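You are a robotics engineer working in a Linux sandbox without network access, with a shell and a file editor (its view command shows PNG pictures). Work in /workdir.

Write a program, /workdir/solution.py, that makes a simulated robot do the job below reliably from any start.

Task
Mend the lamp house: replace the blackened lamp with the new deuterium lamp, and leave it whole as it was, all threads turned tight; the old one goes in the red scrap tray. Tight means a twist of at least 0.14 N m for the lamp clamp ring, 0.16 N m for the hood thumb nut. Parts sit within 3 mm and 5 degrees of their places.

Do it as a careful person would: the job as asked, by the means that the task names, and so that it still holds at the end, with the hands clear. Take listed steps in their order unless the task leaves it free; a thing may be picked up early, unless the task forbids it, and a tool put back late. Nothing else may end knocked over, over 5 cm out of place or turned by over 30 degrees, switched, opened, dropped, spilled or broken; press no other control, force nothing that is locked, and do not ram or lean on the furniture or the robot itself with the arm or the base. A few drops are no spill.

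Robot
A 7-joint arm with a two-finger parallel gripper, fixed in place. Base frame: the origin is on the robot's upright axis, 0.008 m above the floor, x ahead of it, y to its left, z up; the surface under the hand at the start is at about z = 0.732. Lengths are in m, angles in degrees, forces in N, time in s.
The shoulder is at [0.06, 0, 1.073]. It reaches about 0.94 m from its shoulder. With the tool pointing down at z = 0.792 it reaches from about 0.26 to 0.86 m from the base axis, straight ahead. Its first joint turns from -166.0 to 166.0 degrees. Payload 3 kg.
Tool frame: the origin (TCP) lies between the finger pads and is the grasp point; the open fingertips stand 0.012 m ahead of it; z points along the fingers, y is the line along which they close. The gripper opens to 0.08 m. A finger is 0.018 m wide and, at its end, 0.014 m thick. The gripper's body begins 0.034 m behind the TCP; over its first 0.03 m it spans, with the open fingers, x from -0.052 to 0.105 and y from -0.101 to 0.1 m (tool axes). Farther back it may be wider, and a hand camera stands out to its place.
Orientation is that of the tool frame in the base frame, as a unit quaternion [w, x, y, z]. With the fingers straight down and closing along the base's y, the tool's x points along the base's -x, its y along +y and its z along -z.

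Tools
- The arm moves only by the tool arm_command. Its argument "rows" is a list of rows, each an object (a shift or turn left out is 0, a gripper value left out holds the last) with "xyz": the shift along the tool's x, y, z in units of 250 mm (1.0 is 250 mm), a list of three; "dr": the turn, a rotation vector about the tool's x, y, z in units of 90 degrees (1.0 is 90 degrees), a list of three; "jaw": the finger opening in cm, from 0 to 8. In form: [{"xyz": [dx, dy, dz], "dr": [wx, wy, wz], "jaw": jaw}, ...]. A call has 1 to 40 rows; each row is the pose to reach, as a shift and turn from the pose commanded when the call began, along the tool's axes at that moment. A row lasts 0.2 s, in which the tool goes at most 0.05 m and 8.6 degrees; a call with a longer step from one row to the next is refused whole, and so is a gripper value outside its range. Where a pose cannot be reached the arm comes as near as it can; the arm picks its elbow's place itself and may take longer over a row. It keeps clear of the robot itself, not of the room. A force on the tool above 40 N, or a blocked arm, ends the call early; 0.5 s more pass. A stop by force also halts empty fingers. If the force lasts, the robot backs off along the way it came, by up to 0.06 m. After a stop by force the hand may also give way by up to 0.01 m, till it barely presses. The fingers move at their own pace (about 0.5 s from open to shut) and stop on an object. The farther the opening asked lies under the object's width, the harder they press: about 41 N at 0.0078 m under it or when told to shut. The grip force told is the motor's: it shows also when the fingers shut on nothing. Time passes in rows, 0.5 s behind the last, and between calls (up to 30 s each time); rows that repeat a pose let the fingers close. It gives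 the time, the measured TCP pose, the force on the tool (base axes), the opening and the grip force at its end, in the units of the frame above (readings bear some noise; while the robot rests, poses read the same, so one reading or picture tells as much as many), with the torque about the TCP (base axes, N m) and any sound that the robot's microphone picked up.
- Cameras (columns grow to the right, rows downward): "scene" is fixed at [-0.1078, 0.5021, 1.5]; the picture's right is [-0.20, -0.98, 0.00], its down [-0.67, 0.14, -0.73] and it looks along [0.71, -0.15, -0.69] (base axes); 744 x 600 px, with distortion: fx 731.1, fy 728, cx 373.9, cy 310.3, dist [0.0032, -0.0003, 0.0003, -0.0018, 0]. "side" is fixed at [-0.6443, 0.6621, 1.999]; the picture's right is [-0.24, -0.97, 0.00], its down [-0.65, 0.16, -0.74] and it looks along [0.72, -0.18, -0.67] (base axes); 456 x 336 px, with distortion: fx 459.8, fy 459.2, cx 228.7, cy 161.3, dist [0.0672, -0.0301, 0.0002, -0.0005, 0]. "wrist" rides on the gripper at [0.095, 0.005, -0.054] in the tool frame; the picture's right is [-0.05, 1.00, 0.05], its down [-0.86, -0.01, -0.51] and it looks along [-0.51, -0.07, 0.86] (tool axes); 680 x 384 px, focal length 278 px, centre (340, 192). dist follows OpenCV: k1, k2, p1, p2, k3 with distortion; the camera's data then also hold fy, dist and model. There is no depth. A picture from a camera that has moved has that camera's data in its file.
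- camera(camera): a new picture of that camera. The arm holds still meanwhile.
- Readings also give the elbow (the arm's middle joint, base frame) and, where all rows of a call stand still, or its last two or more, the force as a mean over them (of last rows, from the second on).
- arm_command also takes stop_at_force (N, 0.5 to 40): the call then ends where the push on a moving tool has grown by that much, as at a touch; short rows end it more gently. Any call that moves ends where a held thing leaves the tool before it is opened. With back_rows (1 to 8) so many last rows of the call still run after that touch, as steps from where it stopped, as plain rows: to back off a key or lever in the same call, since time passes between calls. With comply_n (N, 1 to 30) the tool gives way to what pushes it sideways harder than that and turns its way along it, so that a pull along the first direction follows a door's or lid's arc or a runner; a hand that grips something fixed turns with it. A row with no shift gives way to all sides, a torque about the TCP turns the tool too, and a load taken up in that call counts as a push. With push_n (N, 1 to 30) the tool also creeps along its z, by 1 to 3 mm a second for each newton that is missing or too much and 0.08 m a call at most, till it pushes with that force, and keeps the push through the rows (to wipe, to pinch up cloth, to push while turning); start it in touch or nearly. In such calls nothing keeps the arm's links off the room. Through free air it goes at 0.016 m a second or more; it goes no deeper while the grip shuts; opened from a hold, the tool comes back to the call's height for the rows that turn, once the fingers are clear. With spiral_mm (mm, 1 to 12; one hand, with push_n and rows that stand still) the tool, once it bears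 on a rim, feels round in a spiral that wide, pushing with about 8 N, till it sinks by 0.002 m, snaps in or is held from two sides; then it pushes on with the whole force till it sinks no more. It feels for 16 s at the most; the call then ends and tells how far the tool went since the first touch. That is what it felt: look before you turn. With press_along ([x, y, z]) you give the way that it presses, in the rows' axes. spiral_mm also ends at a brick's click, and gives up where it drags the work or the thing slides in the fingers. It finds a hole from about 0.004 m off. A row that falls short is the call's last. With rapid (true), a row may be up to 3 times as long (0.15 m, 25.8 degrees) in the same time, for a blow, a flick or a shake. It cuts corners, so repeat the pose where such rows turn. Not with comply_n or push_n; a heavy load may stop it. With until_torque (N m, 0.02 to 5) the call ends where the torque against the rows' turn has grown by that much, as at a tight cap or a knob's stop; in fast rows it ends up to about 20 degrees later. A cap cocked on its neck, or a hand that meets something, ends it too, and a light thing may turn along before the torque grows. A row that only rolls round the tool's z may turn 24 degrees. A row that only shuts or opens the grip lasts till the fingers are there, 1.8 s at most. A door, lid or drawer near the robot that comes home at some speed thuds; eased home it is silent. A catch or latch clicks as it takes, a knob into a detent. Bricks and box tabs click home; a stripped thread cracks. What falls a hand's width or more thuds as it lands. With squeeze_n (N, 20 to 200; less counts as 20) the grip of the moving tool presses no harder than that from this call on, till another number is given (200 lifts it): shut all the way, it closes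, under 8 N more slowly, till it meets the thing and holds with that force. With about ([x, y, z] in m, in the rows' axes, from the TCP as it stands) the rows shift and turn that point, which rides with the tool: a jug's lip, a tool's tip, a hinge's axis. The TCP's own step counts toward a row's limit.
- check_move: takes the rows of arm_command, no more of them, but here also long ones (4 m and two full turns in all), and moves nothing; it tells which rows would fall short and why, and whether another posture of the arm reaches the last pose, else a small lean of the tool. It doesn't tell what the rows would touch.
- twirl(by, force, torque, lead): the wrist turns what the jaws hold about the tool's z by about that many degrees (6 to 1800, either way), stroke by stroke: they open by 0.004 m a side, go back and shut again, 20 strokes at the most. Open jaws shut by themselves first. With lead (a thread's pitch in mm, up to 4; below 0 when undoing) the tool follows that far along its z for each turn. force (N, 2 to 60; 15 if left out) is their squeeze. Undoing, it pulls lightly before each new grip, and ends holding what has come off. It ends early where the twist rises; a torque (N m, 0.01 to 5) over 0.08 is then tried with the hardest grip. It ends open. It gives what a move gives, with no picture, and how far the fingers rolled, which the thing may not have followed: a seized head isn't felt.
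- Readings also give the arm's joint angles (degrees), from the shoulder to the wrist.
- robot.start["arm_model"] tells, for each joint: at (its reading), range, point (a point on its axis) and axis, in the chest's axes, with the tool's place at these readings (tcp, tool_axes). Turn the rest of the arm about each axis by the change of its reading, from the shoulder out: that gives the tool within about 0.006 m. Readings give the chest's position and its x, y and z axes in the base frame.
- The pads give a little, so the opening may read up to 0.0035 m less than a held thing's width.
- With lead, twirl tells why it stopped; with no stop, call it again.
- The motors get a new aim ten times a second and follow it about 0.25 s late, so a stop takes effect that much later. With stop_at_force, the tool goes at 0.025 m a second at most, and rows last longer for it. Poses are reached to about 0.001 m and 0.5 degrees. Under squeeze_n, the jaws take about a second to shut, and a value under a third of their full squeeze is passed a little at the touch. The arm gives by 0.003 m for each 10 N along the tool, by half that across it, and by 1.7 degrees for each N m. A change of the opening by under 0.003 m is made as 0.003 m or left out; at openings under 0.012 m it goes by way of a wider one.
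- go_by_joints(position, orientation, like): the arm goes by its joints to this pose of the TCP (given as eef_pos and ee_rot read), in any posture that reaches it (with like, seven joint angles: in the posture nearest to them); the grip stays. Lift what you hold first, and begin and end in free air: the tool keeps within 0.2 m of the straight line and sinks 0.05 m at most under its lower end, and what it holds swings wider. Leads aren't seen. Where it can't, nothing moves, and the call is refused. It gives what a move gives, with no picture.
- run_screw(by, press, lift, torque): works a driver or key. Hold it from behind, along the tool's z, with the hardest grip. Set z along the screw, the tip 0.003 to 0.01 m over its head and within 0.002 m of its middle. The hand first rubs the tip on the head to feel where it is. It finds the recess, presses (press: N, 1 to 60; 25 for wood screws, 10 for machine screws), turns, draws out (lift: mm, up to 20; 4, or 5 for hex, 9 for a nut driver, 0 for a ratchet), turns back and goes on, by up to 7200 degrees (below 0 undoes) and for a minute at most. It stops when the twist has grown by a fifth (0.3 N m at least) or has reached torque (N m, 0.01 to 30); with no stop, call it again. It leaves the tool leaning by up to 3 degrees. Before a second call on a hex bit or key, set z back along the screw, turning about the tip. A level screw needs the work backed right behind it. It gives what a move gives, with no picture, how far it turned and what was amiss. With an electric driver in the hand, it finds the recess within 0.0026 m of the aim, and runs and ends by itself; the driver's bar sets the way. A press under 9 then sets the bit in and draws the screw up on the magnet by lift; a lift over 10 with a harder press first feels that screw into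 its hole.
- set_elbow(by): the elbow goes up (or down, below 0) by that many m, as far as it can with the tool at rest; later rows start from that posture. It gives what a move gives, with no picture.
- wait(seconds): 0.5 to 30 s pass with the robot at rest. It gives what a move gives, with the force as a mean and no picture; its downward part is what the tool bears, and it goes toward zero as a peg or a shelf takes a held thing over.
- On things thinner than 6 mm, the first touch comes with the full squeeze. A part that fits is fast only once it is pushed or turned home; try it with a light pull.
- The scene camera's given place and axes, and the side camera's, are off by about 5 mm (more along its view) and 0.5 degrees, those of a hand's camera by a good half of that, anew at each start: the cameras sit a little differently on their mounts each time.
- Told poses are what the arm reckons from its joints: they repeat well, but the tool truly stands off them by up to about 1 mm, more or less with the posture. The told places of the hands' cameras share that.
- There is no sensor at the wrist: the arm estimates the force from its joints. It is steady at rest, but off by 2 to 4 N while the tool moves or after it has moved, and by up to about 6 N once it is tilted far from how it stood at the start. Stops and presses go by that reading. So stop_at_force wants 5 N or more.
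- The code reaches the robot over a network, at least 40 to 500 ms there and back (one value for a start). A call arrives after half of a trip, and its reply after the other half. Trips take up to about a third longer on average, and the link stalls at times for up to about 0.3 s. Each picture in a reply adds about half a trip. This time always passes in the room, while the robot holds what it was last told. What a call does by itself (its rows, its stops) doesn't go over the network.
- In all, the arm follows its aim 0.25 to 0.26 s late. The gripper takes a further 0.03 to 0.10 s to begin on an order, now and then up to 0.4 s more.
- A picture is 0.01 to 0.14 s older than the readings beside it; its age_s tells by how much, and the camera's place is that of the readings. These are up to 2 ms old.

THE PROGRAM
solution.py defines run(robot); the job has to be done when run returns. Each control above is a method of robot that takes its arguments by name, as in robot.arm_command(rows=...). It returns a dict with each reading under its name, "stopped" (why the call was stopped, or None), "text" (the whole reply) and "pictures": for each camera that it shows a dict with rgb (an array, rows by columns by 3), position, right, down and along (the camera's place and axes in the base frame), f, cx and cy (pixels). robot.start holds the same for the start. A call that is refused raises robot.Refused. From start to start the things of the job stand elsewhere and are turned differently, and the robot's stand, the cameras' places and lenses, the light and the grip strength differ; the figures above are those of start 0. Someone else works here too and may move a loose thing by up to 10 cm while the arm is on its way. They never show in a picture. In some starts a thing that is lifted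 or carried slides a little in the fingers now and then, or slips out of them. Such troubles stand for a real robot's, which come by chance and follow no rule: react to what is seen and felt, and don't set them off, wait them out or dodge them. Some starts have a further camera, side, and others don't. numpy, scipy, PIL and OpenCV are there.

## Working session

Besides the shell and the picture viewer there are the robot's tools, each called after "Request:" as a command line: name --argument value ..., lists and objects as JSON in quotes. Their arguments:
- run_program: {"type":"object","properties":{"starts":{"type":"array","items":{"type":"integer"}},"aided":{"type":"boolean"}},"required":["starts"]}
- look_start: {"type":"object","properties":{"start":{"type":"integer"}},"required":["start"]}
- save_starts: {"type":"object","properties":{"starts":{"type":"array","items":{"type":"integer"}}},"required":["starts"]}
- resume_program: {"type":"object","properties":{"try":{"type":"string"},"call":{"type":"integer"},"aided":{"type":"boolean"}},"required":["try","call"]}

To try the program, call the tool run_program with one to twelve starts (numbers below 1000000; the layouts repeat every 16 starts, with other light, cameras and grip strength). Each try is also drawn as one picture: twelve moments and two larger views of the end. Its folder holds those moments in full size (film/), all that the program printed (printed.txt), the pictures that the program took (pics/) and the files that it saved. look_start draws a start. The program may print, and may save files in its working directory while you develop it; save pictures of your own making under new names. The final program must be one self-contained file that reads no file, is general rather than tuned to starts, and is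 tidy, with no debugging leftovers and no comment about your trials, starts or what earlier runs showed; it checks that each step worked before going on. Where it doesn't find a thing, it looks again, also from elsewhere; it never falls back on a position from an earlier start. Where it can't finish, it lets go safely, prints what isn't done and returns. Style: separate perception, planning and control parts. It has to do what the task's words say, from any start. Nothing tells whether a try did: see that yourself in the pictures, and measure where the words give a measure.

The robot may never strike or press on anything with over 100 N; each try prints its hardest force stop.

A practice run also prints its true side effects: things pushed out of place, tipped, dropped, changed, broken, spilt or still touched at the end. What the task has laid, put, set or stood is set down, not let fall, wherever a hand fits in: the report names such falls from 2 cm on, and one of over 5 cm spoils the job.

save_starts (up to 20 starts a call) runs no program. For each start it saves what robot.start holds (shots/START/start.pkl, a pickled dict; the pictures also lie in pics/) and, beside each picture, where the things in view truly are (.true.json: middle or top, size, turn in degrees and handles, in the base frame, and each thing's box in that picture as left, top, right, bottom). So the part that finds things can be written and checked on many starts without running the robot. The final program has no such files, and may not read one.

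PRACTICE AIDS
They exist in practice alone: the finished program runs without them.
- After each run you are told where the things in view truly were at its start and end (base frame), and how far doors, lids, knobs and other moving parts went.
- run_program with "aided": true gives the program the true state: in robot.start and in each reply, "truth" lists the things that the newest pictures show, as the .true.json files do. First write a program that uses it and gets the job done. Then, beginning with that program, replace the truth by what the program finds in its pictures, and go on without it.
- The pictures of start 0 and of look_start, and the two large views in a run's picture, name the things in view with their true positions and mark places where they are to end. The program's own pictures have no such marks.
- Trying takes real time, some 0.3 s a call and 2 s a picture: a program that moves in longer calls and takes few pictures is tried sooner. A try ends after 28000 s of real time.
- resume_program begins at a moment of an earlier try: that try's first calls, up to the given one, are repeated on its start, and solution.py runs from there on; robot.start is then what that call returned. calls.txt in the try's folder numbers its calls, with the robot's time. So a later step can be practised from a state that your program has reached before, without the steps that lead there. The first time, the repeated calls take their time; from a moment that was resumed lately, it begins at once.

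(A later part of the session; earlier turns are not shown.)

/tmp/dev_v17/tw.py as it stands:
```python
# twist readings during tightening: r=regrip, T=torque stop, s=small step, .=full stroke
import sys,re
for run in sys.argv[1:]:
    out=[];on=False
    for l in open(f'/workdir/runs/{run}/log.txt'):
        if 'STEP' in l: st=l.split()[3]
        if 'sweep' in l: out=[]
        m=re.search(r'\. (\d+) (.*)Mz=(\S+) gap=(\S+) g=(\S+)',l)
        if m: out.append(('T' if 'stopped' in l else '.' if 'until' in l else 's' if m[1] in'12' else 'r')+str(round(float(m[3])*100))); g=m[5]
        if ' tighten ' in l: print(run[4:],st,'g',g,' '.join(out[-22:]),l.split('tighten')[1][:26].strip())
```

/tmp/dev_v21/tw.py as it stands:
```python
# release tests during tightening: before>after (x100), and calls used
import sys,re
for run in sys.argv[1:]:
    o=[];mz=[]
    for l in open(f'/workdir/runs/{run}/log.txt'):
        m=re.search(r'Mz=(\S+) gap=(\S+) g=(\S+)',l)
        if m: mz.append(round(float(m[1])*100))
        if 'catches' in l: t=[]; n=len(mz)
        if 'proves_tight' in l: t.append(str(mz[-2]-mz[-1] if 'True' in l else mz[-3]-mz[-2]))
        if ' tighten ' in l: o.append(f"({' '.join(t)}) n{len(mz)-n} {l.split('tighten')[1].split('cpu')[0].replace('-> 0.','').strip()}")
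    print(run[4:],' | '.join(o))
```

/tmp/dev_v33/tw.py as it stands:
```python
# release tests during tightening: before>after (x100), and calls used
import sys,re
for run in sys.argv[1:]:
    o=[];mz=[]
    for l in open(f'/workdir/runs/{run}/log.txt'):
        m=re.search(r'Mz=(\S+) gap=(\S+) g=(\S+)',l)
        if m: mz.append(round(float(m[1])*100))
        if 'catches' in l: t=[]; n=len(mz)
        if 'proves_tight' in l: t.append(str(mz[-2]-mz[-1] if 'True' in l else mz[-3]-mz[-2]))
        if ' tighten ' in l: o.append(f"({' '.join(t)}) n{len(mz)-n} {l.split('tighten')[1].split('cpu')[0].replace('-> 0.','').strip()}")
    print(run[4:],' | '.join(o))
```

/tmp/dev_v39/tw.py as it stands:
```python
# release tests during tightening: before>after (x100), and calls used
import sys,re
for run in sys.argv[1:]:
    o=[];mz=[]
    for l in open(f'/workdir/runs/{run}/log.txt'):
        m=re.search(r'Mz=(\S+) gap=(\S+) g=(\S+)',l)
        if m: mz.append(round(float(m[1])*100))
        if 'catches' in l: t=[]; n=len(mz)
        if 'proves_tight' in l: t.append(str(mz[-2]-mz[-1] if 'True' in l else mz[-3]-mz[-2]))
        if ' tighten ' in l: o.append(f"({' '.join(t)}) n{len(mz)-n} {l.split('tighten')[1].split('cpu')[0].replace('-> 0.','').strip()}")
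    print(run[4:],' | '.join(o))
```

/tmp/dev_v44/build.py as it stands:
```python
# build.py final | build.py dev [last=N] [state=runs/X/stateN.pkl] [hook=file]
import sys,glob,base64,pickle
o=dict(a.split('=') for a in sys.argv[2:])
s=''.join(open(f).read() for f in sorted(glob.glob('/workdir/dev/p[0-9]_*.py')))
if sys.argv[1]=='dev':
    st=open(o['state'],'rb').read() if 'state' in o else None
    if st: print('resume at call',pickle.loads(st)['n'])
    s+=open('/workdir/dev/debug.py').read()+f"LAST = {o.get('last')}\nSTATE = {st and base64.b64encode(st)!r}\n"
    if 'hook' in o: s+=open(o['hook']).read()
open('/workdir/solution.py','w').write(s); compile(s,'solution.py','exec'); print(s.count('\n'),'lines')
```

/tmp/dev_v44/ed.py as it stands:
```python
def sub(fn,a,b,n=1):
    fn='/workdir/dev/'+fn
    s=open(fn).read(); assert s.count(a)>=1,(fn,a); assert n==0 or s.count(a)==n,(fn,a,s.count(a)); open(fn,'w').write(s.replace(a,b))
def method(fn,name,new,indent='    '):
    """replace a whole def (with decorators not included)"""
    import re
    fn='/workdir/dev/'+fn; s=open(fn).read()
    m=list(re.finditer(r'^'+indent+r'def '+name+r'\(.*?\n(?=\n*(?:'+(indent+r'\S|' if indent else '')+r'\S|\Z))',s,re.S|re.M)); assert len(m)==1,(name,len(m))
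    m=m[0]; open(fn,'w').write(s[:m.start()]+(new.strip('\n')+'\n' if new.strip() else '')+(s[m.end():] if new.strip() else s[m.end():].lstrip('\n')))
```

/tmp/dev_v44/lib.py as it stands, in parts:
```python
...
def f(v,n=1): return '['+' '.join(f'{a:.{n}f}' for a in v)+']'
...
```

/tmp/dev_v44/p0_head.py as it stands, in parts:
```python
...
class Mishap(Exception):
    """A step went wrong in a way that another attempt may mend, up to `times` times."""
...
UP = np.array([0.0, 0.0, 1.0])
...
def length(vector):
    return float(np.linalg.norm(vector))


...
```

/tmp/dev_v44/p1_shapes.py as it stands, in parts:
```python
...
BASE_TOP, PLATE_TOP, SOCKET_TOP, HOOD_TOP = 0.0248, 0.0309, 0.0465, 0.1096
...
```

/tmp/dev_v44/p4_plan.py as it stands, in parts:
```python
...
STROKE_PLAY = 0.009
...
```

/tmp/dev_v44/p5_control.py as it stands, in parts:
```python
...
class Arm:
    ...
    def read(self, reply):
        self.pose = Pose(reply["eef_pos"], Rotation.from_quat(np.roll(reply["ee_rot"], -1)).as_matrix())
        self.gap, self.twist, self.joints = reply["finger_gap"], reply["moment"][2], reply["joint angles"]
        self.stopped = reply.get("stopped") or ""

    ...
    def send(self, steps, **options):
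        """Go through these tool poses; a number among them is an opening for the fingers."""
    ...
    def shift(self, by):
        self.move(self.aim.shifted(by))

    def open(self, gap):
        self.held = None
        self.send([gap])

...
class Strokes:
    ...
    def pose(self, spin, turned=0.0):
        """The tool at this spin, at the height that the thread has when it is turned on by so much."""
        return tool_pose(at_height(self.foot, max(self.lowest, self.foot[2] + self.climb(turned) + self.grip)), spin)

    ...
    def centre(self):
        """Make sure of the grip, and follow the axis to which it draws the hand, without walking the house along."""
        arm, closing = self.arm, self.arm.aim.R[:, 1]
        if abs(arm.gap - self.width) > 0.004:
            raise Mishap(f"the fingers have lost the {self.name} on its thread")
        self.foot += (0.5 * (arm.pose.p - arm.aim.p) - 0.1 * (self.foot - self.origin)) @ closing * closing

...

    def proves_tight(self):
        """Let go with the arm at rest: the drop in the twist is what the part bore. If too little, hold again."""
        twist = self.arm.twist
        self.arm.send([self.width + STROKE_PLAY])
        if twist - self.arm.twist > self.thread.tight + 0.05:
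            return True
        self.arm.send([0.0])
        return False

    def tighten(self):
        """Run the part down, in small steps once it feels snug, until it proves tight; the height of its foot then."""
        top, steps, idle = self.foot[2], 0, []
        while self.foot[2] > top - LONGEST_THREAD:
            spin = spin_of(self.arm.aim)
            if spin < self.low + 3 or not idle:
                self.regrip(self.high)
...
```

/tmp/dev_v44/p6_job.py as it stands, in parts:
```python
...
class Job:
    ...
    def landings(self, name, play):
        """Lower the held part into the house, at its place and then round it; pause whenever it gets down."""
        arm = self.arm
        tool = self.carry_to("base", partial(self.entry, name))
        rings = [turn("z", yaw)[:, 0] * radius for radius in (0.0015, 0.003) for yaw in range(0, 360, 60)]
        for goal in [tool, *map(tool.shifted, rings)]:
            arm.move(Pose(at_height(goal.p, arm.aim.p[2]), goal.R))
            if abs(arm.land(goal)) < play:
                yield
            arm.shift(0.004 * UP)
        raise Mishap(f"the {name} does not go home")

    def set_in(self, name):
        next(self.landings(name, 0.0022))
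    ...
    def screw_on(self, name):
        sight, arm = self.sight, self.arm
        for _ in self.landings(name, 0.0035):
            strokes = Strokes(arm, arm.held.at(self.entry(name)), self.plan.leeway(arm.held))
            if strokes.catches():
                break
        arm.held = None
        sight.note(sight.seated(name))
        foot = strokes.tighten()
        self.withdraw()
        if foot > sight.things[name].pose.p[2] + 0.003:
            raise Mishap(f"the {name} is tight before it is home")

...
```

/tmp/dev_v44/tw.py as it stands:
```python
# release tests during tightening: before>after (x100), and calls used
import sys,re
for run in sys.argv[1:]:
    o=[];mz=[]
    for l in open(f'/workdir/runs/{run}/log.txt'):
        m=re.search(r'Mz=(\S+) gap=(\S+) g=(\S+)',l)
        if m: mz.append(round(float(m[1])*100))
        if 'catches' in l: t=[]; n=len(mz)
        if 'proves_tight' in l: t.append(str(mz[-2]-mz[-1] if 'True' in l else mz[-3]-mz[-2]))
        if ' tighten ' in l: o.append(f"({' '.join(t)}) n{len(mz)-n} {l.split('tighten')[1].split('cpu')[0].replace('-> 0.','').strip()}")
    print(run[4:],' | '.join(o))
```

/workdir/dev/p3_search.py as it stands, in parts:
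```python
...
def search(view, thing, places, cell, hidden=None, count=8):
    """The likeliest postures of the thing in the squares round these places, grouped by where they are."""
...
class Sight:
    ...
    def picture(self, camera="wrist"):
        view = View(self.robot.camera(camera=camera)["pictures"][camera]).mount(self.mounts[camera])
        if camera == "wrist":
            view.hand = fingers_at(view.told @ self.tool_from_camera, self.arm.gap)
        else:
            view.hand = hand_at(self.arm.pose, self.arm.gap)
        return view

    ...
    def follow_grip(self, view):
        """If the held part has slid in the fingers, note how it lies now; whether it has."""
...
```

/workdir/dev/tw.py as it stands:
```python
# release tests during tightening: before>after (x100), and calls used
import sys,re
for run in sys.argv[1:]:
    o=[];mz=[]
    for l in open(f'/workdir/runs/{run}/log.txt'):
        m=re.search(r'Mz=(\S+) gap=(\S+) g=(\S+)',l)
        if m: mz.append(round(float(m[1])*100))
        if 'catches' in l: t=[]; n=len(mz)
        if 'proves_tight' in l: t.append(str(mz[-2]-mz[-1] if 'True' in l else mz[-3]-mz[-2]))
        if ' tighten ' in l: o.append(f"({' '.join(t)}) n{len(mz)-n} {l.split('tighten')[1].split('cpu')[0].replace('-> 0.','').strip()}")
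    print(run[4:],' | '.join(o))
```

```bash
cd /workdir; awk '/STEP 8/{p=1} /STEP 9/{p=0} p' runs/044_start653/log.txt | grep -v "leeway" | cut -c1-170 | sed -n '10,44p'; echo ...; awk '/STEP 7/{p=1} /STEP 10/{p=0} p' runs/044_start653/log.txt | grep "PIC\|land\|catches\|is_square\|follow_grip" | cut -c1-130
```

```text
[314 t=625]     . 2  [295.5 582.6 787.4] spin=-71 tilt=0 e=[0.2 0.3 0.6] F=[-0.2 -1.4 -1.4] Mz=-0.2 gap=79.8 g=0.0  
[315 t=626]     . 1  [295.4 582.6 787.4] spin=-71 tilt=0 e=[0.1 0.3 0.6] F=[-0.2 -1.5 -1.4] Mz=-0.2 gap=60.0 g=0.0  
[316 t=630]     . 12 {'stop_at_force': 6} [295.5 582.7 751.7] spin=-71 tilt=0 e=[0.2 0.4 0.0] F=[0.0 -0.4 -0.7] Mz=-0.1 gap=60.0 g=0.1  
[317 t=631]     . 2 {'squeeze_n': 32} [295.5 582.7 751.8] spin=-71 tilt=0 e=[0.2 0.4 0.1] F=[0.3 0.0 -1.0] Mz=-0.1 gap=44.5 g=29.4  
[317 t=631]   take_hold clamp ring [555.5 481.2 775.7] spin=-77 tilt=180 -> clamp ring@[295.4 582.2 730.3] yaw=-8.5 tilt=0.0 cpu=1.7
[318 t=631]     PIC 41 wrist clamp ring:true-est=[1 0 1] tilt 0/0
[318 t=631]      fit learn_grip 0.92 clamp ring d=[0.0 0.3 -0.6] [-0.0 0.0 -0.0]
[319 t=634]     . 7 {'stop_at_force': 14} [295.5 582.6 771.8] spin=-71 tilt=0 e=[0.2 0.3 0.1] F=[-0.5 0.2 -2.0] Mz=-0.44 gap=44.5 g=29.2  
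[320 t=634]     PIC 42 wrist clamp ring:true-est=[1 0 1] tilt 0/0
[320 t=634]   pick clamp ring [555.5 481.2 775.7] spin=-77 tilt=180 -> None cpu=1.8
[321 t=639]     . 14  [555.3 480.4 867.3] spin=-18 tilt=-0 e=[-0.2 -0.8 0.1] F=[-1.5 -0.3 -2.0] Mz=-0.05 gap=44.5 g=29.3  
[322 t=639]     PIC 43 wrist clamp ring:true-est=[1 1 1] tilt 0/0
[322 t=639]      fit follow_house 0.90 base d=[0.1 -0.1 0.0] [0.0 0.0 -0.1]
[322 t=639]      fit follow_house 0.90 base d=[0.1 -1.8 0.0] [0.0 0.0 -0.1]
[322 t=639]   approach base  -> [555.6 481.1 797.2] spin=-18 tilt=0 cpu=1.6
[323 t=642]     . 2  [555.7 480.8 867.0] spin=-18 tilt=-0 e=[0.1 -0.3 -0.2] F=[-0.2 0.0 -2.1] Mz=-0.22 gap=44.5 g=29.1  
[324 t=649]     . 33 {'stop_at_force': 6} [555.7 481.3 803.1] spin=-18 tilt=-0 e=[0.1 0.2 -0.1] F=[-1.1 -1.0 -1.0] Mz=-0.03 gap=43.7 g=26.8  
[325 t=650]     . 19 {'stop_at_force': 6} [555.7 481.0 802.2] spin=-18 tilt=-0 e=[0.1 -0.1 -0.0] F=[-0.9 -2.0 0.3] Mz=-0.08 gap=43.7 g=26.9 stopped in row 3: the force on
[325 t=650]   land [555.6 481.1 797.2] spin=-18 tilt=0 -> 0.0050 cpu=0.0
[326 t=652]     . 2  [555.4 481.0 805.8] spin=-18 tilt=-0 e=[-0.2 -0.1 -0.4] F=[-1.3 -0.7 -1.6] Mz=-0.15 gap=43.7 g=26.9  
[327 t=653]     . 2  [557.1 481.6 805.8] spin=-18 tilt=-0 e=[0.0 0.5 -0.4] F=[-0.8 -0.7 -0.9] Mz=-0.21 gap=43.7 g=26.8  
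[328 t=656]     . 22 {'stop_at_force': 6} [557.3 481.6 802.3] spin=-18 tilt=-0 e=[0.2 0.5 -0.0] F=[-0.8 -0.4 -0.3] Mz=-0.12 gap=43.7 g=27.5 stopped in row 10: the force o
[329 t=657]     . 18 {'stop_at_force': 6} [557.3 481.5 802.3] spin=-18 tilt=-0 e=[0.2 0.4 0.0] F=[-0.5 -1.7 -0.4] Mz=-0.17 gap=43.7 g=27.0 stopped in row 5: the force on 
[329 t=657]   land [557.1 481.1 797.2] spin=-18 tilt=0 -> 0.0051 cpu=0.0
[330 t=658]     . 2  [557.3 481.5 805.8] spin=-18 tilt=-0 e=[0.2 0.4 -0.5] F=[-0.1 -1.5 -1.6] Mz=-0.31 gap=43.7 g=27.0  
[331 t=660]     . 2  [556.0 482.5 805.6] spin=-18 tilt=-0 e=[-0.3 0.1 -0.7] F=[-0.6 -0.5 -1.2] Mz=-0.33 gap=43.7 g=27.1  
[332 t=662]     . 22 {'stop_at_force': 6} [556.0 482.3 802.5] spin=-18 tilt=-0 e=[-0.3 -0.1 -0.0] F=[-1.7 -0.6 0.2] Mz=-0.33 gap=43.7 g=26.5 stopped in row 8: the force o
[333 t=664]     . 18 {'stop_at_force': 6} [556.0 482.3 802.5] spin=-18 tilt=-0 e=[-0.3 -0.1 0.0] F=[-2.0 -0.7 1.0] Mz=-0.28 gap=43.7 g=27.2 stopped in row 5: the force on
[333 t=664]   land [556.3 482.4 797.2] spin=-18 tilt=0 -> 0.0053 cpu=0.0
[334 t=665]     . 2  [556.1 482.4 806.1] spin=-18 tilt=-0 e=[-0.2 -0.0 -0.4] F=[0.0 -1.3 -1.1] Mz=-0.17 gap=43.7 g=27.0  
[335 t=666]     . 2  [555.0 482.1 805.7] spin=-18 tilt=-0 e=[0.2 -0.3 -0.8] F=[1.1 -0.8 -1.6] Mz=0.11 gap=43.7 g=26.7  
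[336 t=668]     . 22 {'stop_at_force': 6} [555.2 482.0 802.4] spin=-18 tilt=-0 e=[0.4 -0.4 -0.0] F=[-0.8 -0.8 -0.9] Mz=-0.1 gap=43.7 g=26.6 stopped in row 8: the force on
[337 t=670]     . 18 {'stop_at_force': 6} [555.2 482.0 802.4] spin=-18 tilt=-0 e=[0.4 -0.4 0.0] F=[0.4 -1.0 -0.8] Mz=-0.13 gap=43.7 g=26.5 stopped in row 5: the force on 
[337 t=670]   land [554.8 482.4 797.2] spin=-18 tilt=0 -> 0.0052 cpu=0.0
[338 t=671]     . 2  [555.2 482.0 805.9] spin=-18 tilt=-0 e=[0.4 -0.4 -0.5] F=[0.7 -0.7 -1.5] Mz=-0.03 gap=43.7 g=27.1  
...
[292 t=584]     PIC 34 wrist
[294 t=586]     PIC 35 wrist
[299 t=596]     PIC 36 wrist new lamp:true-est=[0 1 -0] tilt 0/0 dyaw 1
[301 t=599]     PIC 37 wrist new lamp:true-est=[0 0 1] tilt 0/0 dyaw 1
[303 t=603]     PIC 38 wrist new lamp:true-est=[0 0 1] tilt 0/0 dyaw 0
[306 t=611]   land [555.7 481.0 811.9] spin=-68 tilt=-0 -> -0.0004 cpu=0.0
[311 t=618]     PIC 39 wrist
[311 t=618]   is_square new lamp@[555.5 481.2 765.4] yaw=-33.4 tilt=0.0 -> True cpu=0.0
[313 t=622]     PIC 40 wrist
[318 t=631]     PIC 41 wrist clamp ring:true-est=[1 0 1] tilt 0/0
[320 t=634]     PIC 42 wrist clamp ring:true-est=[1 0 1] tilt 0/0
[322 t=639]     PIC 43 wrist clamp ring:true-est=[1 1 1] tilt 0/0
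[325 t=650]   land [555.6 481.1 797.2] spin=-18 tilt=0 -> 0.0050 cpu=0.0
[329 t=657]   land [557.1 481.1 797.2] spin=-18 tilt=0 -> 0.0051 cpu=0.0
[333 t=664]   land [556.3 482.4 797.2] spin=-18 tilt=0 -> 0.0053 cpu=0.0
[337 t=670]   land [554.8 482.4 797.2] spin=-18 tilt=0 -> 0.0052 cpu=0.0
[341 t=676]   land [554.1 481.1 797.2] spin=-18 tilt=0 -> 0.0054 cpu=0.0
[345 t=683]   land [554.8 479.8 797.2] spin=-18 tilt=0 -> 0.0054 cpu=0.0
[349 t=689]   land [556.3 479.8 797.2] spin=-18 tilt=0 -> 0.0058 cpu=0.0
[353 t=695]   land [558.6 481.1 797.2] spin=-18 tilt=0 -> 0.0056 cpu=0.0
[357 t=701]   land [557.1 483.7 797.2] spin=-18 tilt=0 -> 0.0064 cpu=0.0
[361 t=708]   land [554.1 483.7 797.2] spin=-18 tilt=0 -> 0.0063 cpu=0.0
[365 t=714]   land [552.6 481.1 797.2] spin=-18 tilt=0 -> 0.0062 cpu=0.0
[369 t=720]   land [554.1 478.5 797.2] spin=-18 tilt=0 -> 0.0058 cpu=0.0
[373 t=725]   land [557.1 478.5 797.2] spin=-18 tilt=0 -> 0.0070 cpu=0.0
[377 t=735]     PIC 44 wrist new lamp:true-est=[2 -2 0] tilt 0/0 dyaw -12 clamp ring:true-est=[1 1 -5] tilt 2/0
[377 t=735]   follow_grip  -> True cpu=0.4
[379 t=737]     PIC 45 wrist new lamp:true-est=[2 -2 0] tilt 0/0 dyaw -12 clamp ring:true-est=[1 1 0] tilt 2/0
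[381 t=743]   land [295.9 581.7 757.2] spin=-15 tilt=0 -> 0.0006 cpu=0.0
[386 t=749]     PIC 46 wrist new lamp:true-est=[2 -2 0] tilt 0/0 dyaw -12
[391 t=758]     PIC 47 wrist new lamp:true-est=[2 -2 0] tilt 0/0 dyaw -12 clamp ring:true-est=[1 1 1] tilt 0/0
[393 t=760]     PIC 48 wrist new lamp:true-est=[2 -2 0] tilt 0/0 dyaw -12 clamp ring:true-est=[0 1 1] tilt 0/0
[395 t=765]     PIC 49 wrist new lamp:true-est=[2 -2 0] tilt 0/0 dyaw -12 clamp ring:true-est=[1 1 0] tilt 0/0
[398 t=777]   land [557.3 479.6 797.9] spin=-18 tilt=0 -> 0.0006 cpu=0.0
[400 t=780]   catches -> True cpu=0.0
[483 t=950]     PIC 50 wrist
[483 t=950]   is_square clamp ring@[556.9 479.0 771.5] yaw=-33.5 tilt=0.0 -> True cpu=0.0
[485 t=953]     PIC 51 wrist
[490 t=961]     PIC 52 wrist heat shield:true-est=[1 1 1] tilt 0/0 dyaw -1
[492 t=964]     PIC 53 wrist heat shield:true-est=[1 1 0] tilt 0/0 dyaw -1
[497 t=971]     PIC 54 wrist
[499 t=975]     PIC 55 wrist
[502 t=979]     PIC 56 wrist
[505 t=983]     PIC 57 wrist
[510 t=991]     PIC 58 wrist heat shield:true-est=[0 0 1] tilt 0/0 dyaw 0
[512 t=993]     PIC 59 wrist heat shield:true-est=[0 0 1] tilt 0/0 dyaw 0
[514 t=996]     PIC 60 wrist heat shield:true-est=[0 0 0] tilt 0/0 dyaw 1
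[517 t=1010]   land [556.7 479.2 820.0] spin=156 tilt=-0 -> 0.0003 cpu=0.0
[522 t=1017]     PIC 61 wrist
[522 t=1017]   is_square heat shield@[556.7 479.2 761.0] yaw=-33.4 tilt=0.0 -> True cpu=0.0
```

```bash
cd /workdir; awk '/STEP 11/{n++} n==1' runs/044_start663/log.txt | grep -v "leeway\|fit " | cut -c1-150 | awk '/land/{p=1} p' | (head -16; echo ...; tail -8); python3 dev/tw.py runs/044_* 2>&1 | tail -14 | cut -c1-200
```

```text
[473 t=926]   land [533.9 538.0 870.6] spin=192 tilt=0 -> 0.0018 cpu=0.0
[474 t=932]     . 24  [533.7 537.2 871.3] spin=-90 tilt=0 e=[-0.2 -0.9 0.4] F=[-0.8 -4.1 2.6] Mz=0.04 gap=22.7 g=39.8  
[475 t=933]     . 2  [533.7 537.2 871.3] spin=-90 tilt=0 e=[-0.2 -0.9 -4.0] F=[1.5 -1.8 -6.5] Mz=0.04 gap=22.7 g=40.4  
[475 t=933]   catches -> True cpu=0.0
[476 t=937]     . 17  [534.6 536.7 870.6] spin=194 tilt=0 e=[1.0 -1.1 -0.3] F=[0.5 -3.6 -1.1] Mz=-0.04 gap=22.7 g=39.8  
[477 t=944]     . 36 {'until_torque': 0.3} [534.5 536.0 870.3] spin=57 tilt=0 e=[0.0 0.0 0.0] F=[-1.0 -1.3 -0.7] Mz=0.01 gap=22.7 g=40.0 stopped in ro
[478 t=945]     . 1  [534.5 536.0 870.2] spin=54 tilt=0 e=[0.3 -1.5 -0.3] F=[-0.1 -5.3 0.1] Mz=0.05 gap=22.7 g=39.8  
[479 t=946]     . 1  [534.5 536.1 870.2] spin=51 tilt=0 e=[0.3 -1.4 -0.3] F=[-0.6 -5.3 0.7] Mz=0.01 gap=22.7 g=39.8  
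[480 t=947]     . 1  [534.4 536.1 870.2] spin=48 tilt=0 e=[0.2 -1.4 -0.3] F=[-0.5 -3.4 -0.5] Mz=-0.07 gap=22.7 g=40.2  
[481 t=948]     . 1  [534.4 536.1 870.2] spin=45 tilt=0 e=[0.2 -1.4 -0.3] F=[-0.7 -6.4 -1.1] Mz=0.13 gap=22.7 g=40.2  
[482 t=949]     . 1  [534.4 536.2 870.3] spin=42 tilt=0 e=[0.2 -1.3 -0.2] F=[-3.2 -5.9 1.3] Mz=0.18 gap=22.7 g=40.2  
[483 t=950]     . 1  [534.4 536.2 870.3] spin=39 tilt=0 e=[0.2 -1.3 -0.2] F=[-0.2 -3.4 -0.1] Mz=-0.04 gap=22.7 g=40.0  
[484 t=950]     . 1  [534.4 536.2 870.2] spin=36 tilt=0 e=[0.2 -1.3 -0.3] F=[-3.3 -6.4 -0.5] Mz=-0.12 gap=22.7 g=40.5  
[485 t=952]     . 16 {'until_torque': 0.3} [534.3 536.2 870.2] spin=23 tilt=0 e=[0.0 0.0 0.0] F=[-0.2 -2.0 -0.9] Mz=-0.07 gap=22.7 g=40.2 stopped in r
[486 t=953]     . 1  [534.3 536.2 870.2] spin=20 tilt=0 e=[0.1 -1.3 -0.2] F=[-0.8 -4.9 0.0] Mz=0.0 gap=22.7 g=40.3  
[487 t=954]     . 1  [534.3 536.3 870.2] spin=17 tilt=0 e=[0.1 -1.2 -0.2] F=[-1.2 -3.4 -1.3] Mz=0.1 gap=22.7 g=39.8  
...
Traceback (most recent call last):
  File "/workdir/dev/tw.py", line 5, in <module>
    for l in open(f'/workdir/runs/{run}/log.txt'):
             ~~~~^^^^^^^^^^^^^^^^^^^^^^^^^^^^^^^^
FileNotFoundError: [Errno 2] No such file or directory: '/workdir/runs/runs/044_start652/log.txt'
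```

```bash
cd /workdir; awk '/STEP 11/{n++} n==1' runs/044_start663/log.txt | grep -v "leeway\|fit " | sed "s/tilt=-\?0 //; s/gap=.*g=/g=/; s/{'until_torque': 0.3}/UT/" | cut -c1-125 | awk '/^\[488/{p=1} p'; awk '/STEP 11/{n++} /STEP 12/{n++} n>=1 && n<3' runs/044_start663/log.txt | grep "PIC\|fit \|land\|tight\|undo" | cut -c1-130; python3 dev/tw.py $(cd runs; ls -d 044_*) 2>&1 | tail -14 | cut -c1-200
```

```text
[488 t=954]     . 1  [534.3 536.3 870.2] spin=14 e=[0.1 -1.2 -0.2] F=[-1.6 -4.2 -0.5] Mz=0.11 g=39.4  
[489 t=955]     . 1  [534.3 536.3 870.2] spin=11 e=[0.1 -1.2 -0.2] F=[0.0 -5.2 -0.1] Mz=0.14 g=39.9  
[490 t=956]     . 1  [534.3 536.3 870.2] spin=8 e=[0.1 -1.2 -0.2] F=[-0.5 -5.3 -0.9] Mz=0.17 g=39.6  
[491 t=957]     . 1  [534.3 536.4 870.2] spin=5 e=[0.1 -1.1 -0.2] F=[0.4 -4.8 -1.2] Mz=0.04 g=40.5  
[492 t=958]     . 1  [534.4 536.4 870.2] spin=2 e=[0.2 -1.1 -0.2] F=[-0.6 -5.3 -1.2] Mz=0.19 g=40.3  
[493 t=959]     . 1  [533.8 537.4 870.2] spin=2 e=[-0.4 -0.1 -0.2] F=[-0.8 -1.2 -1.6] Mz=-0.06 g=0.1  
[493 t=959]   proves_tight -> True cpu=0.0
[493 t=959]   tighten -> 0.8547 cpu=0.0
[494 t=962]     . 11 {'stop_at_force': 14} [534.1 537.2 900.5] spin=2 e=[-0.1 -0.3 0.1] F=[-1.7 -1.4 -1.7] Mz=-0.08 g=0.0  
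[495 t=963]     . 1  [534.1 537.2 900.4] spin=2 e=[-0.1 -0.3 0.0] F=[-1.6 -1.4 -1.6] Mz=-0.08 g=0.1  
[457 t=896] STEP 11 fit the right nut
[459 t=900]     PIC 57 wrist
[459 t=900]      fit track 0.92 right nut d=[-0.3 -0.6 0.0] [-0.0 -0.0 -0.0]
[459 t=900]      fit <genexpr> 0.92 right nut d=[-0.0 -0.0 0.0] [-0.0 -0.0 -0.0]
[459 t=900]      fit <genexpr> 0.40 right nut d=[-0.1 -0.0 0.0] [-0.0 -0.0 -0.0]
[464 t=908]     PIC 58 wrist right nut:true-est=[0 -1 -1] tilt 0/0
[464 t=908]      fit learn_grip 0.98 right nut d=[-0.2 -0.1 -0.7] [0.0 -0.0 0.0]
[466 t=910]     PIC 59 wrist right nut:true-est=[0 -0 -0] tilt 0/0
[469 t=917]     PIC 60 wrist right nut:true-est=[1 -1 -0] tilt 0/0
[469 t=917]      fit follow_house 0.93 hood d=[0.3 -0.1 0.0] [0.0 0.0 0.1]
[469 t=917]      fit follow_house 0.93 hood d=[0.3 -0.1 0.0] [0.0 0.0 0.1]
[473 t=926]   land [533.9 538.0 870.6] spin=192 tilt=0 -> 0.0018 cpu=0.0
[493 t=959]   proves_tight -> True cpu=0.0
[493 t=959]   tighten -> 0.8547 cpu=0.0
[495 t=963] STEP 11 fit the right nut
[497 t=965]     PIC 61 wrist right nut:true-est=[0 -2 5] tilt 0/0
[497 t=965]      fit follow_house 0.90 hood d=[-0.1 -0.5 0.0] [0.0 0.0 -0.5]
[497 t=965]      fit follow_house 0.90 hood d=[-0.1 -0.5 0.0] [0.0 0.0 -0.5]
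[497 t=965]      fit on_seat 0.81 right nut d=[0.3 -0.0 4.1] [0.0 0.0 -0.0]
[507 t=990]   undo -> 0.8560 cpu=0.0
[508 t=990]     PIC 62 wrist right nut:true-est=[-1 -1 6] tilt 0/0
[508 t=990]      fit learn_grip 0.15 right nut d=[0.0 -0.0 1.0] [-0.0 0.0 -0.0]
[510 t=993]     PIC 63 wrist right nut:true-est=[-1 -1 6] tilt 0/0
[512 t=996]     PIC 64 wrist right nut:true-est=[-0 -1 6] tilt 0/0
[512 t=996]      fit follow_house 0.93 hood d=[0.9 -0.6 0.0] [0.0 0.0 -0.5]
[512 t=996]      fit follow_house 0.93 hood d=[0.9 -0.6 0.0] [0.0 0.0 -0.5]
[516 t=1006]   land [534.1 536.9 870.5] spin=192 tilt=0 -> -0.0045 cpu=0.0
[520 t=1012]   land [535.6 536.9 870.5] spin=192 tilt=0 -> -0.0034 cpu=0.0
[549 t=1136]   proves_tight -> False cpu=0.0
[555 t=1142]   proves_tight -> True cpu=0.0
[555 t=1142]   tighten -> 0.8493 cpu=0.2
[559 t=1147]     PIC 65 wrist
[559 t=1147]      fit follow_house 0.90 hood d=[0.8 0.0 0.0] [0.0 0.0 -0.3]
[559 t=1147]      fit follow_house 0.90 hood d=[0.8 0.0 0.0] [0.0 0.0 -0.3]
[559 t=1147]      fit on_seat 0.87 right nut d=[0.3 -0.0 -0.9] [0.0 0.0 0.0]
start652 (23) n61 7853 | (29) n22 8534 | (19 28) n27 8533
start653 (38) n79 7706 | (38) n20 8376 | (22) n20 8376
start654 (8 5 6 18 35) n90 7713 | (0 45) n26 8371 | (35) n22 8372
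start655 (0 23) n89 7787 | (27) n16 8440 | (33) n16 8440
start656 (23) n70 7731 | (30) n20 8399 | (48) n20 8398
start657 (59) n71 7809 | (26) n23 8503 | (34) n14 8503
start658 (56) n66 7747 | (37) n18 8432 | (31) n19 8431
start659 (41) n89 7699 | (43) n16 8366 | (40) n25 8366
start660 (23) n60 7751 | (11 21 26) n46 8404 | (3 1 34) n43 8404
start661 (35) n60 7875 | (26) n14 8558 | (32) n14 8558
start662 (27) n58 7805 | (43) n18 8454 | (33) n18 8454
start663 (57) n75 7843 | (25) n18 8547 | (3 43) n33 8493 | (30) n19 8493
```

```bash
cd /workdir; cat > dev/tw2.py <<'E'
exec(open('/workdir/dev/lib.py').read())
import re
rows=[]
for d in sorted(glob.glob('/workdir/runs/0[234]*_start*')):
    if not os.path.exists(d+'/log.txt'): continue
    L=open(d+'/log.txt').read().split('\n'); step=None; lv=None
    for i,l in enumerate(L):
        m=re.search(r'STEP (-?\d+)',l)
        if m: step=int(m[1])
        m=re.search(r'mount \[.*?\] \[.*?\] (\S+) (\S+)',l)
        if m: lv,sc=float(m[1]),float(m[2])
        if 'proves_tight ->' in l:
            g=[re.search(r'\[(\S+) (\S+) (\S+)\] spin.*F=\[(\S+) (\S+) (\S+)\] Mz=(\S+)',x) for x in L[i-2:i]]
            if not all(g): continue
            a,b=(np.array(x.groups(),float) for x in g)
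            m=re.search(r'tighten -> (\S+)',L[i+1])
            over=(float(m[1])-lv-sc*(0.0415 if step==8 else HOOD_TOP))*1e3 if m and lv else np.nan
            rows.append((d.split('/')[-1],step,length((a-b)[:2]),length((a-b)[3:5]),a[6]-b[6],over))
A=np.array([r[1:] for r in rows]); ok=~np.isnan(A[:,4])
for n,s in (('ring',A[:,0]==8),('nut',A[:,0]>8)):
    print(n,(s&ok).sum(),'shift',f(np.percentile(A[s&ok,1],[50,75,90,97,100]),2),'over',f(np.percentile(A[s&ok,4],[0,5,50,95,99,100]),2))
for r in rows:
    if r[2]>0.55: print(r[0],r[1],f(r[2:],2))
print('refused', [f'{r[2]:.1f}:{r[4]:.2f}' for r in rows if r[4]<0.18])
E
python3 dev/tw2.py
```

```text
ring 62 shift [0.10 0.29 0.92 1.08 1.27] over [-1.77 -1.37 -0.26 0.60 0.63 0.63]
nut 121 shift [0.10 0.36 0.67 1.17 1.40] over [-1.70 -1.60 -0.50 0.60 0.70 4.20]
021_start22 12 [0.80 5.24 0.40 -1.10]
021_start24 12 [0.72 3.72 0.01 nan]
021_start24 12 [0.89 3.20 0.02 nan]
021_start27 8 [1.27 0.40 0.44 -0.95]
021_start28 8 [1.10 0.71 0.22 -0.28]
021_start29 11 [0.67 2.22 0.32 -1.50]
021_start7 8 [0.67 1.32 0.77 -0.16]
022_start114 8 [1.04 3.26 0.53 -0.01]
022_start97 12 [1.17 2.61 0.37 0.50]
023_start130 11 [0.58 3.00 0.57 -1.00]
023_start134 12 [1.10 1.08 0.38 -1.10]
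023_start136 8 [1.08 2.34 0.77 0.50]
033_start131 8 [0.92 2.80 0.22 -1.37]
033_start131 12 [0.86 2.50 0.41 -0.40]
033_start202 11 [1.21 1.50 0.47 -0.50]
033_start205 8 [0.73 2.43 0.68 -0.92]
033_start209 8 [0.98 0.70 0.63 -1.15]
033_start209 12 [0.81 1.22 0.35 0.70]
033_start387 12 [1.17 5.08 0.33 -0.30]
033_start403 12 [0.85 3.49 0.33 -0.30]
041_start622 11 [1.10 2.80 0.28 0.10]
044_start652 8 [0.82 2.83 0.23 0.04]
044_start652 12 [0.73 1.39 0.28 0.00]
044_start658 11 [1.40 4.47 0.37 -1.00]
044_start659 8 [1.00 2.86 0.41 -1.32]
044_start662 8 [0.91 2.44 0.27 0.30]
044_start663 11 [1.17 4.10 0.25 4.20]
044_start663 12 [0.58 1.66 0.30 -1.20]
refused ['0.1:-0.15', '0.1:0.03', '0.7:0.01', '0.9:0.02', '0.4:0.02', '0.1:0.00', '0.1:0.00', '0.0:0.01', '0.1:0.11', '0.0:0.00', '0.0:0.00', '0.0:-0.02', '0.0:0.00', '0.0:0.02', '0.0:-0.02', '0.0:0.01', '0.1:-0.01', '0.0:-0.17', '0.0:0.00', '0.0:-0.01', '0.1:-0.09', '0.1:0.00', '0.1:0.00', '0.0:-0.01', '0.0:-0.01', '0.1:-0.01', '0.1:-0.01', '0.0:-0.01', '0.0:-0.01', '0.0:-0.01', '0.0:-0.03', '0.1:-0.01', '0.1:0.00', '0.4:-0.04', '0.0:0.08', '0.1:0.00', '0.1:0.00', '0.0:0.01', '0.0:0.00', '0.5:0.02', '0.1:0.00', '0.1:-0.01', '0.0:0.04', '0.0:0.17', '0.2:0.01', '0.0:0.01', '0.0:-0.11']
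```

```bash
cd /workdir; cat > /tmp/e.py <<'E'
exec(open('/workdir/dev/ed.py').read())
method('p5_control.py','proves_tight','''    def proves_tight(self):
        """Let go with the arm at rest: the drop in the twist is what the part bore. If too little, hold again.

        A hand that springs aside as it lets go upsets the reading, so the drop has to be larger then.
        """
        arm = self.arm
        twist, place = arm.twist, arm.pose.p
        arm.send([self.width + STROKE_PLAY])
        doubt = 0.05 if length((arm.pose.p - place)[:2]) < 0.0005 else 0.3
        if twist - arm.twist > self.thread.tight + doubt:
            return True
        arm.send([0.0])
        self.centre()
        return False
''')
sub('p6_job.py','''            arm.shift(0.004 * UP)
        raise Mishap(f"the {name} does not go home")''','''            arm.shift(0.004 * UP)
            if goal is tool and self.sight.follow_grip(self.sight.picture()):
                raise Mishap(f"the {name} has slid in the fingers")
        raise Mishap(f"the {name} does not go home")''')
sub('p6_job.py','pose.p[2] + 0.003:\n            raise Mishap(f"the {name} is tight before','pose.p[2] + 0.002:\n            raise Mishap(f"the {name} is tight before')
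E
python3 /tmp/e.py; awk 'length>120' dev/p[0-9]_*.py; python3 dev/build.py dev
```

```text
2232 lines
```

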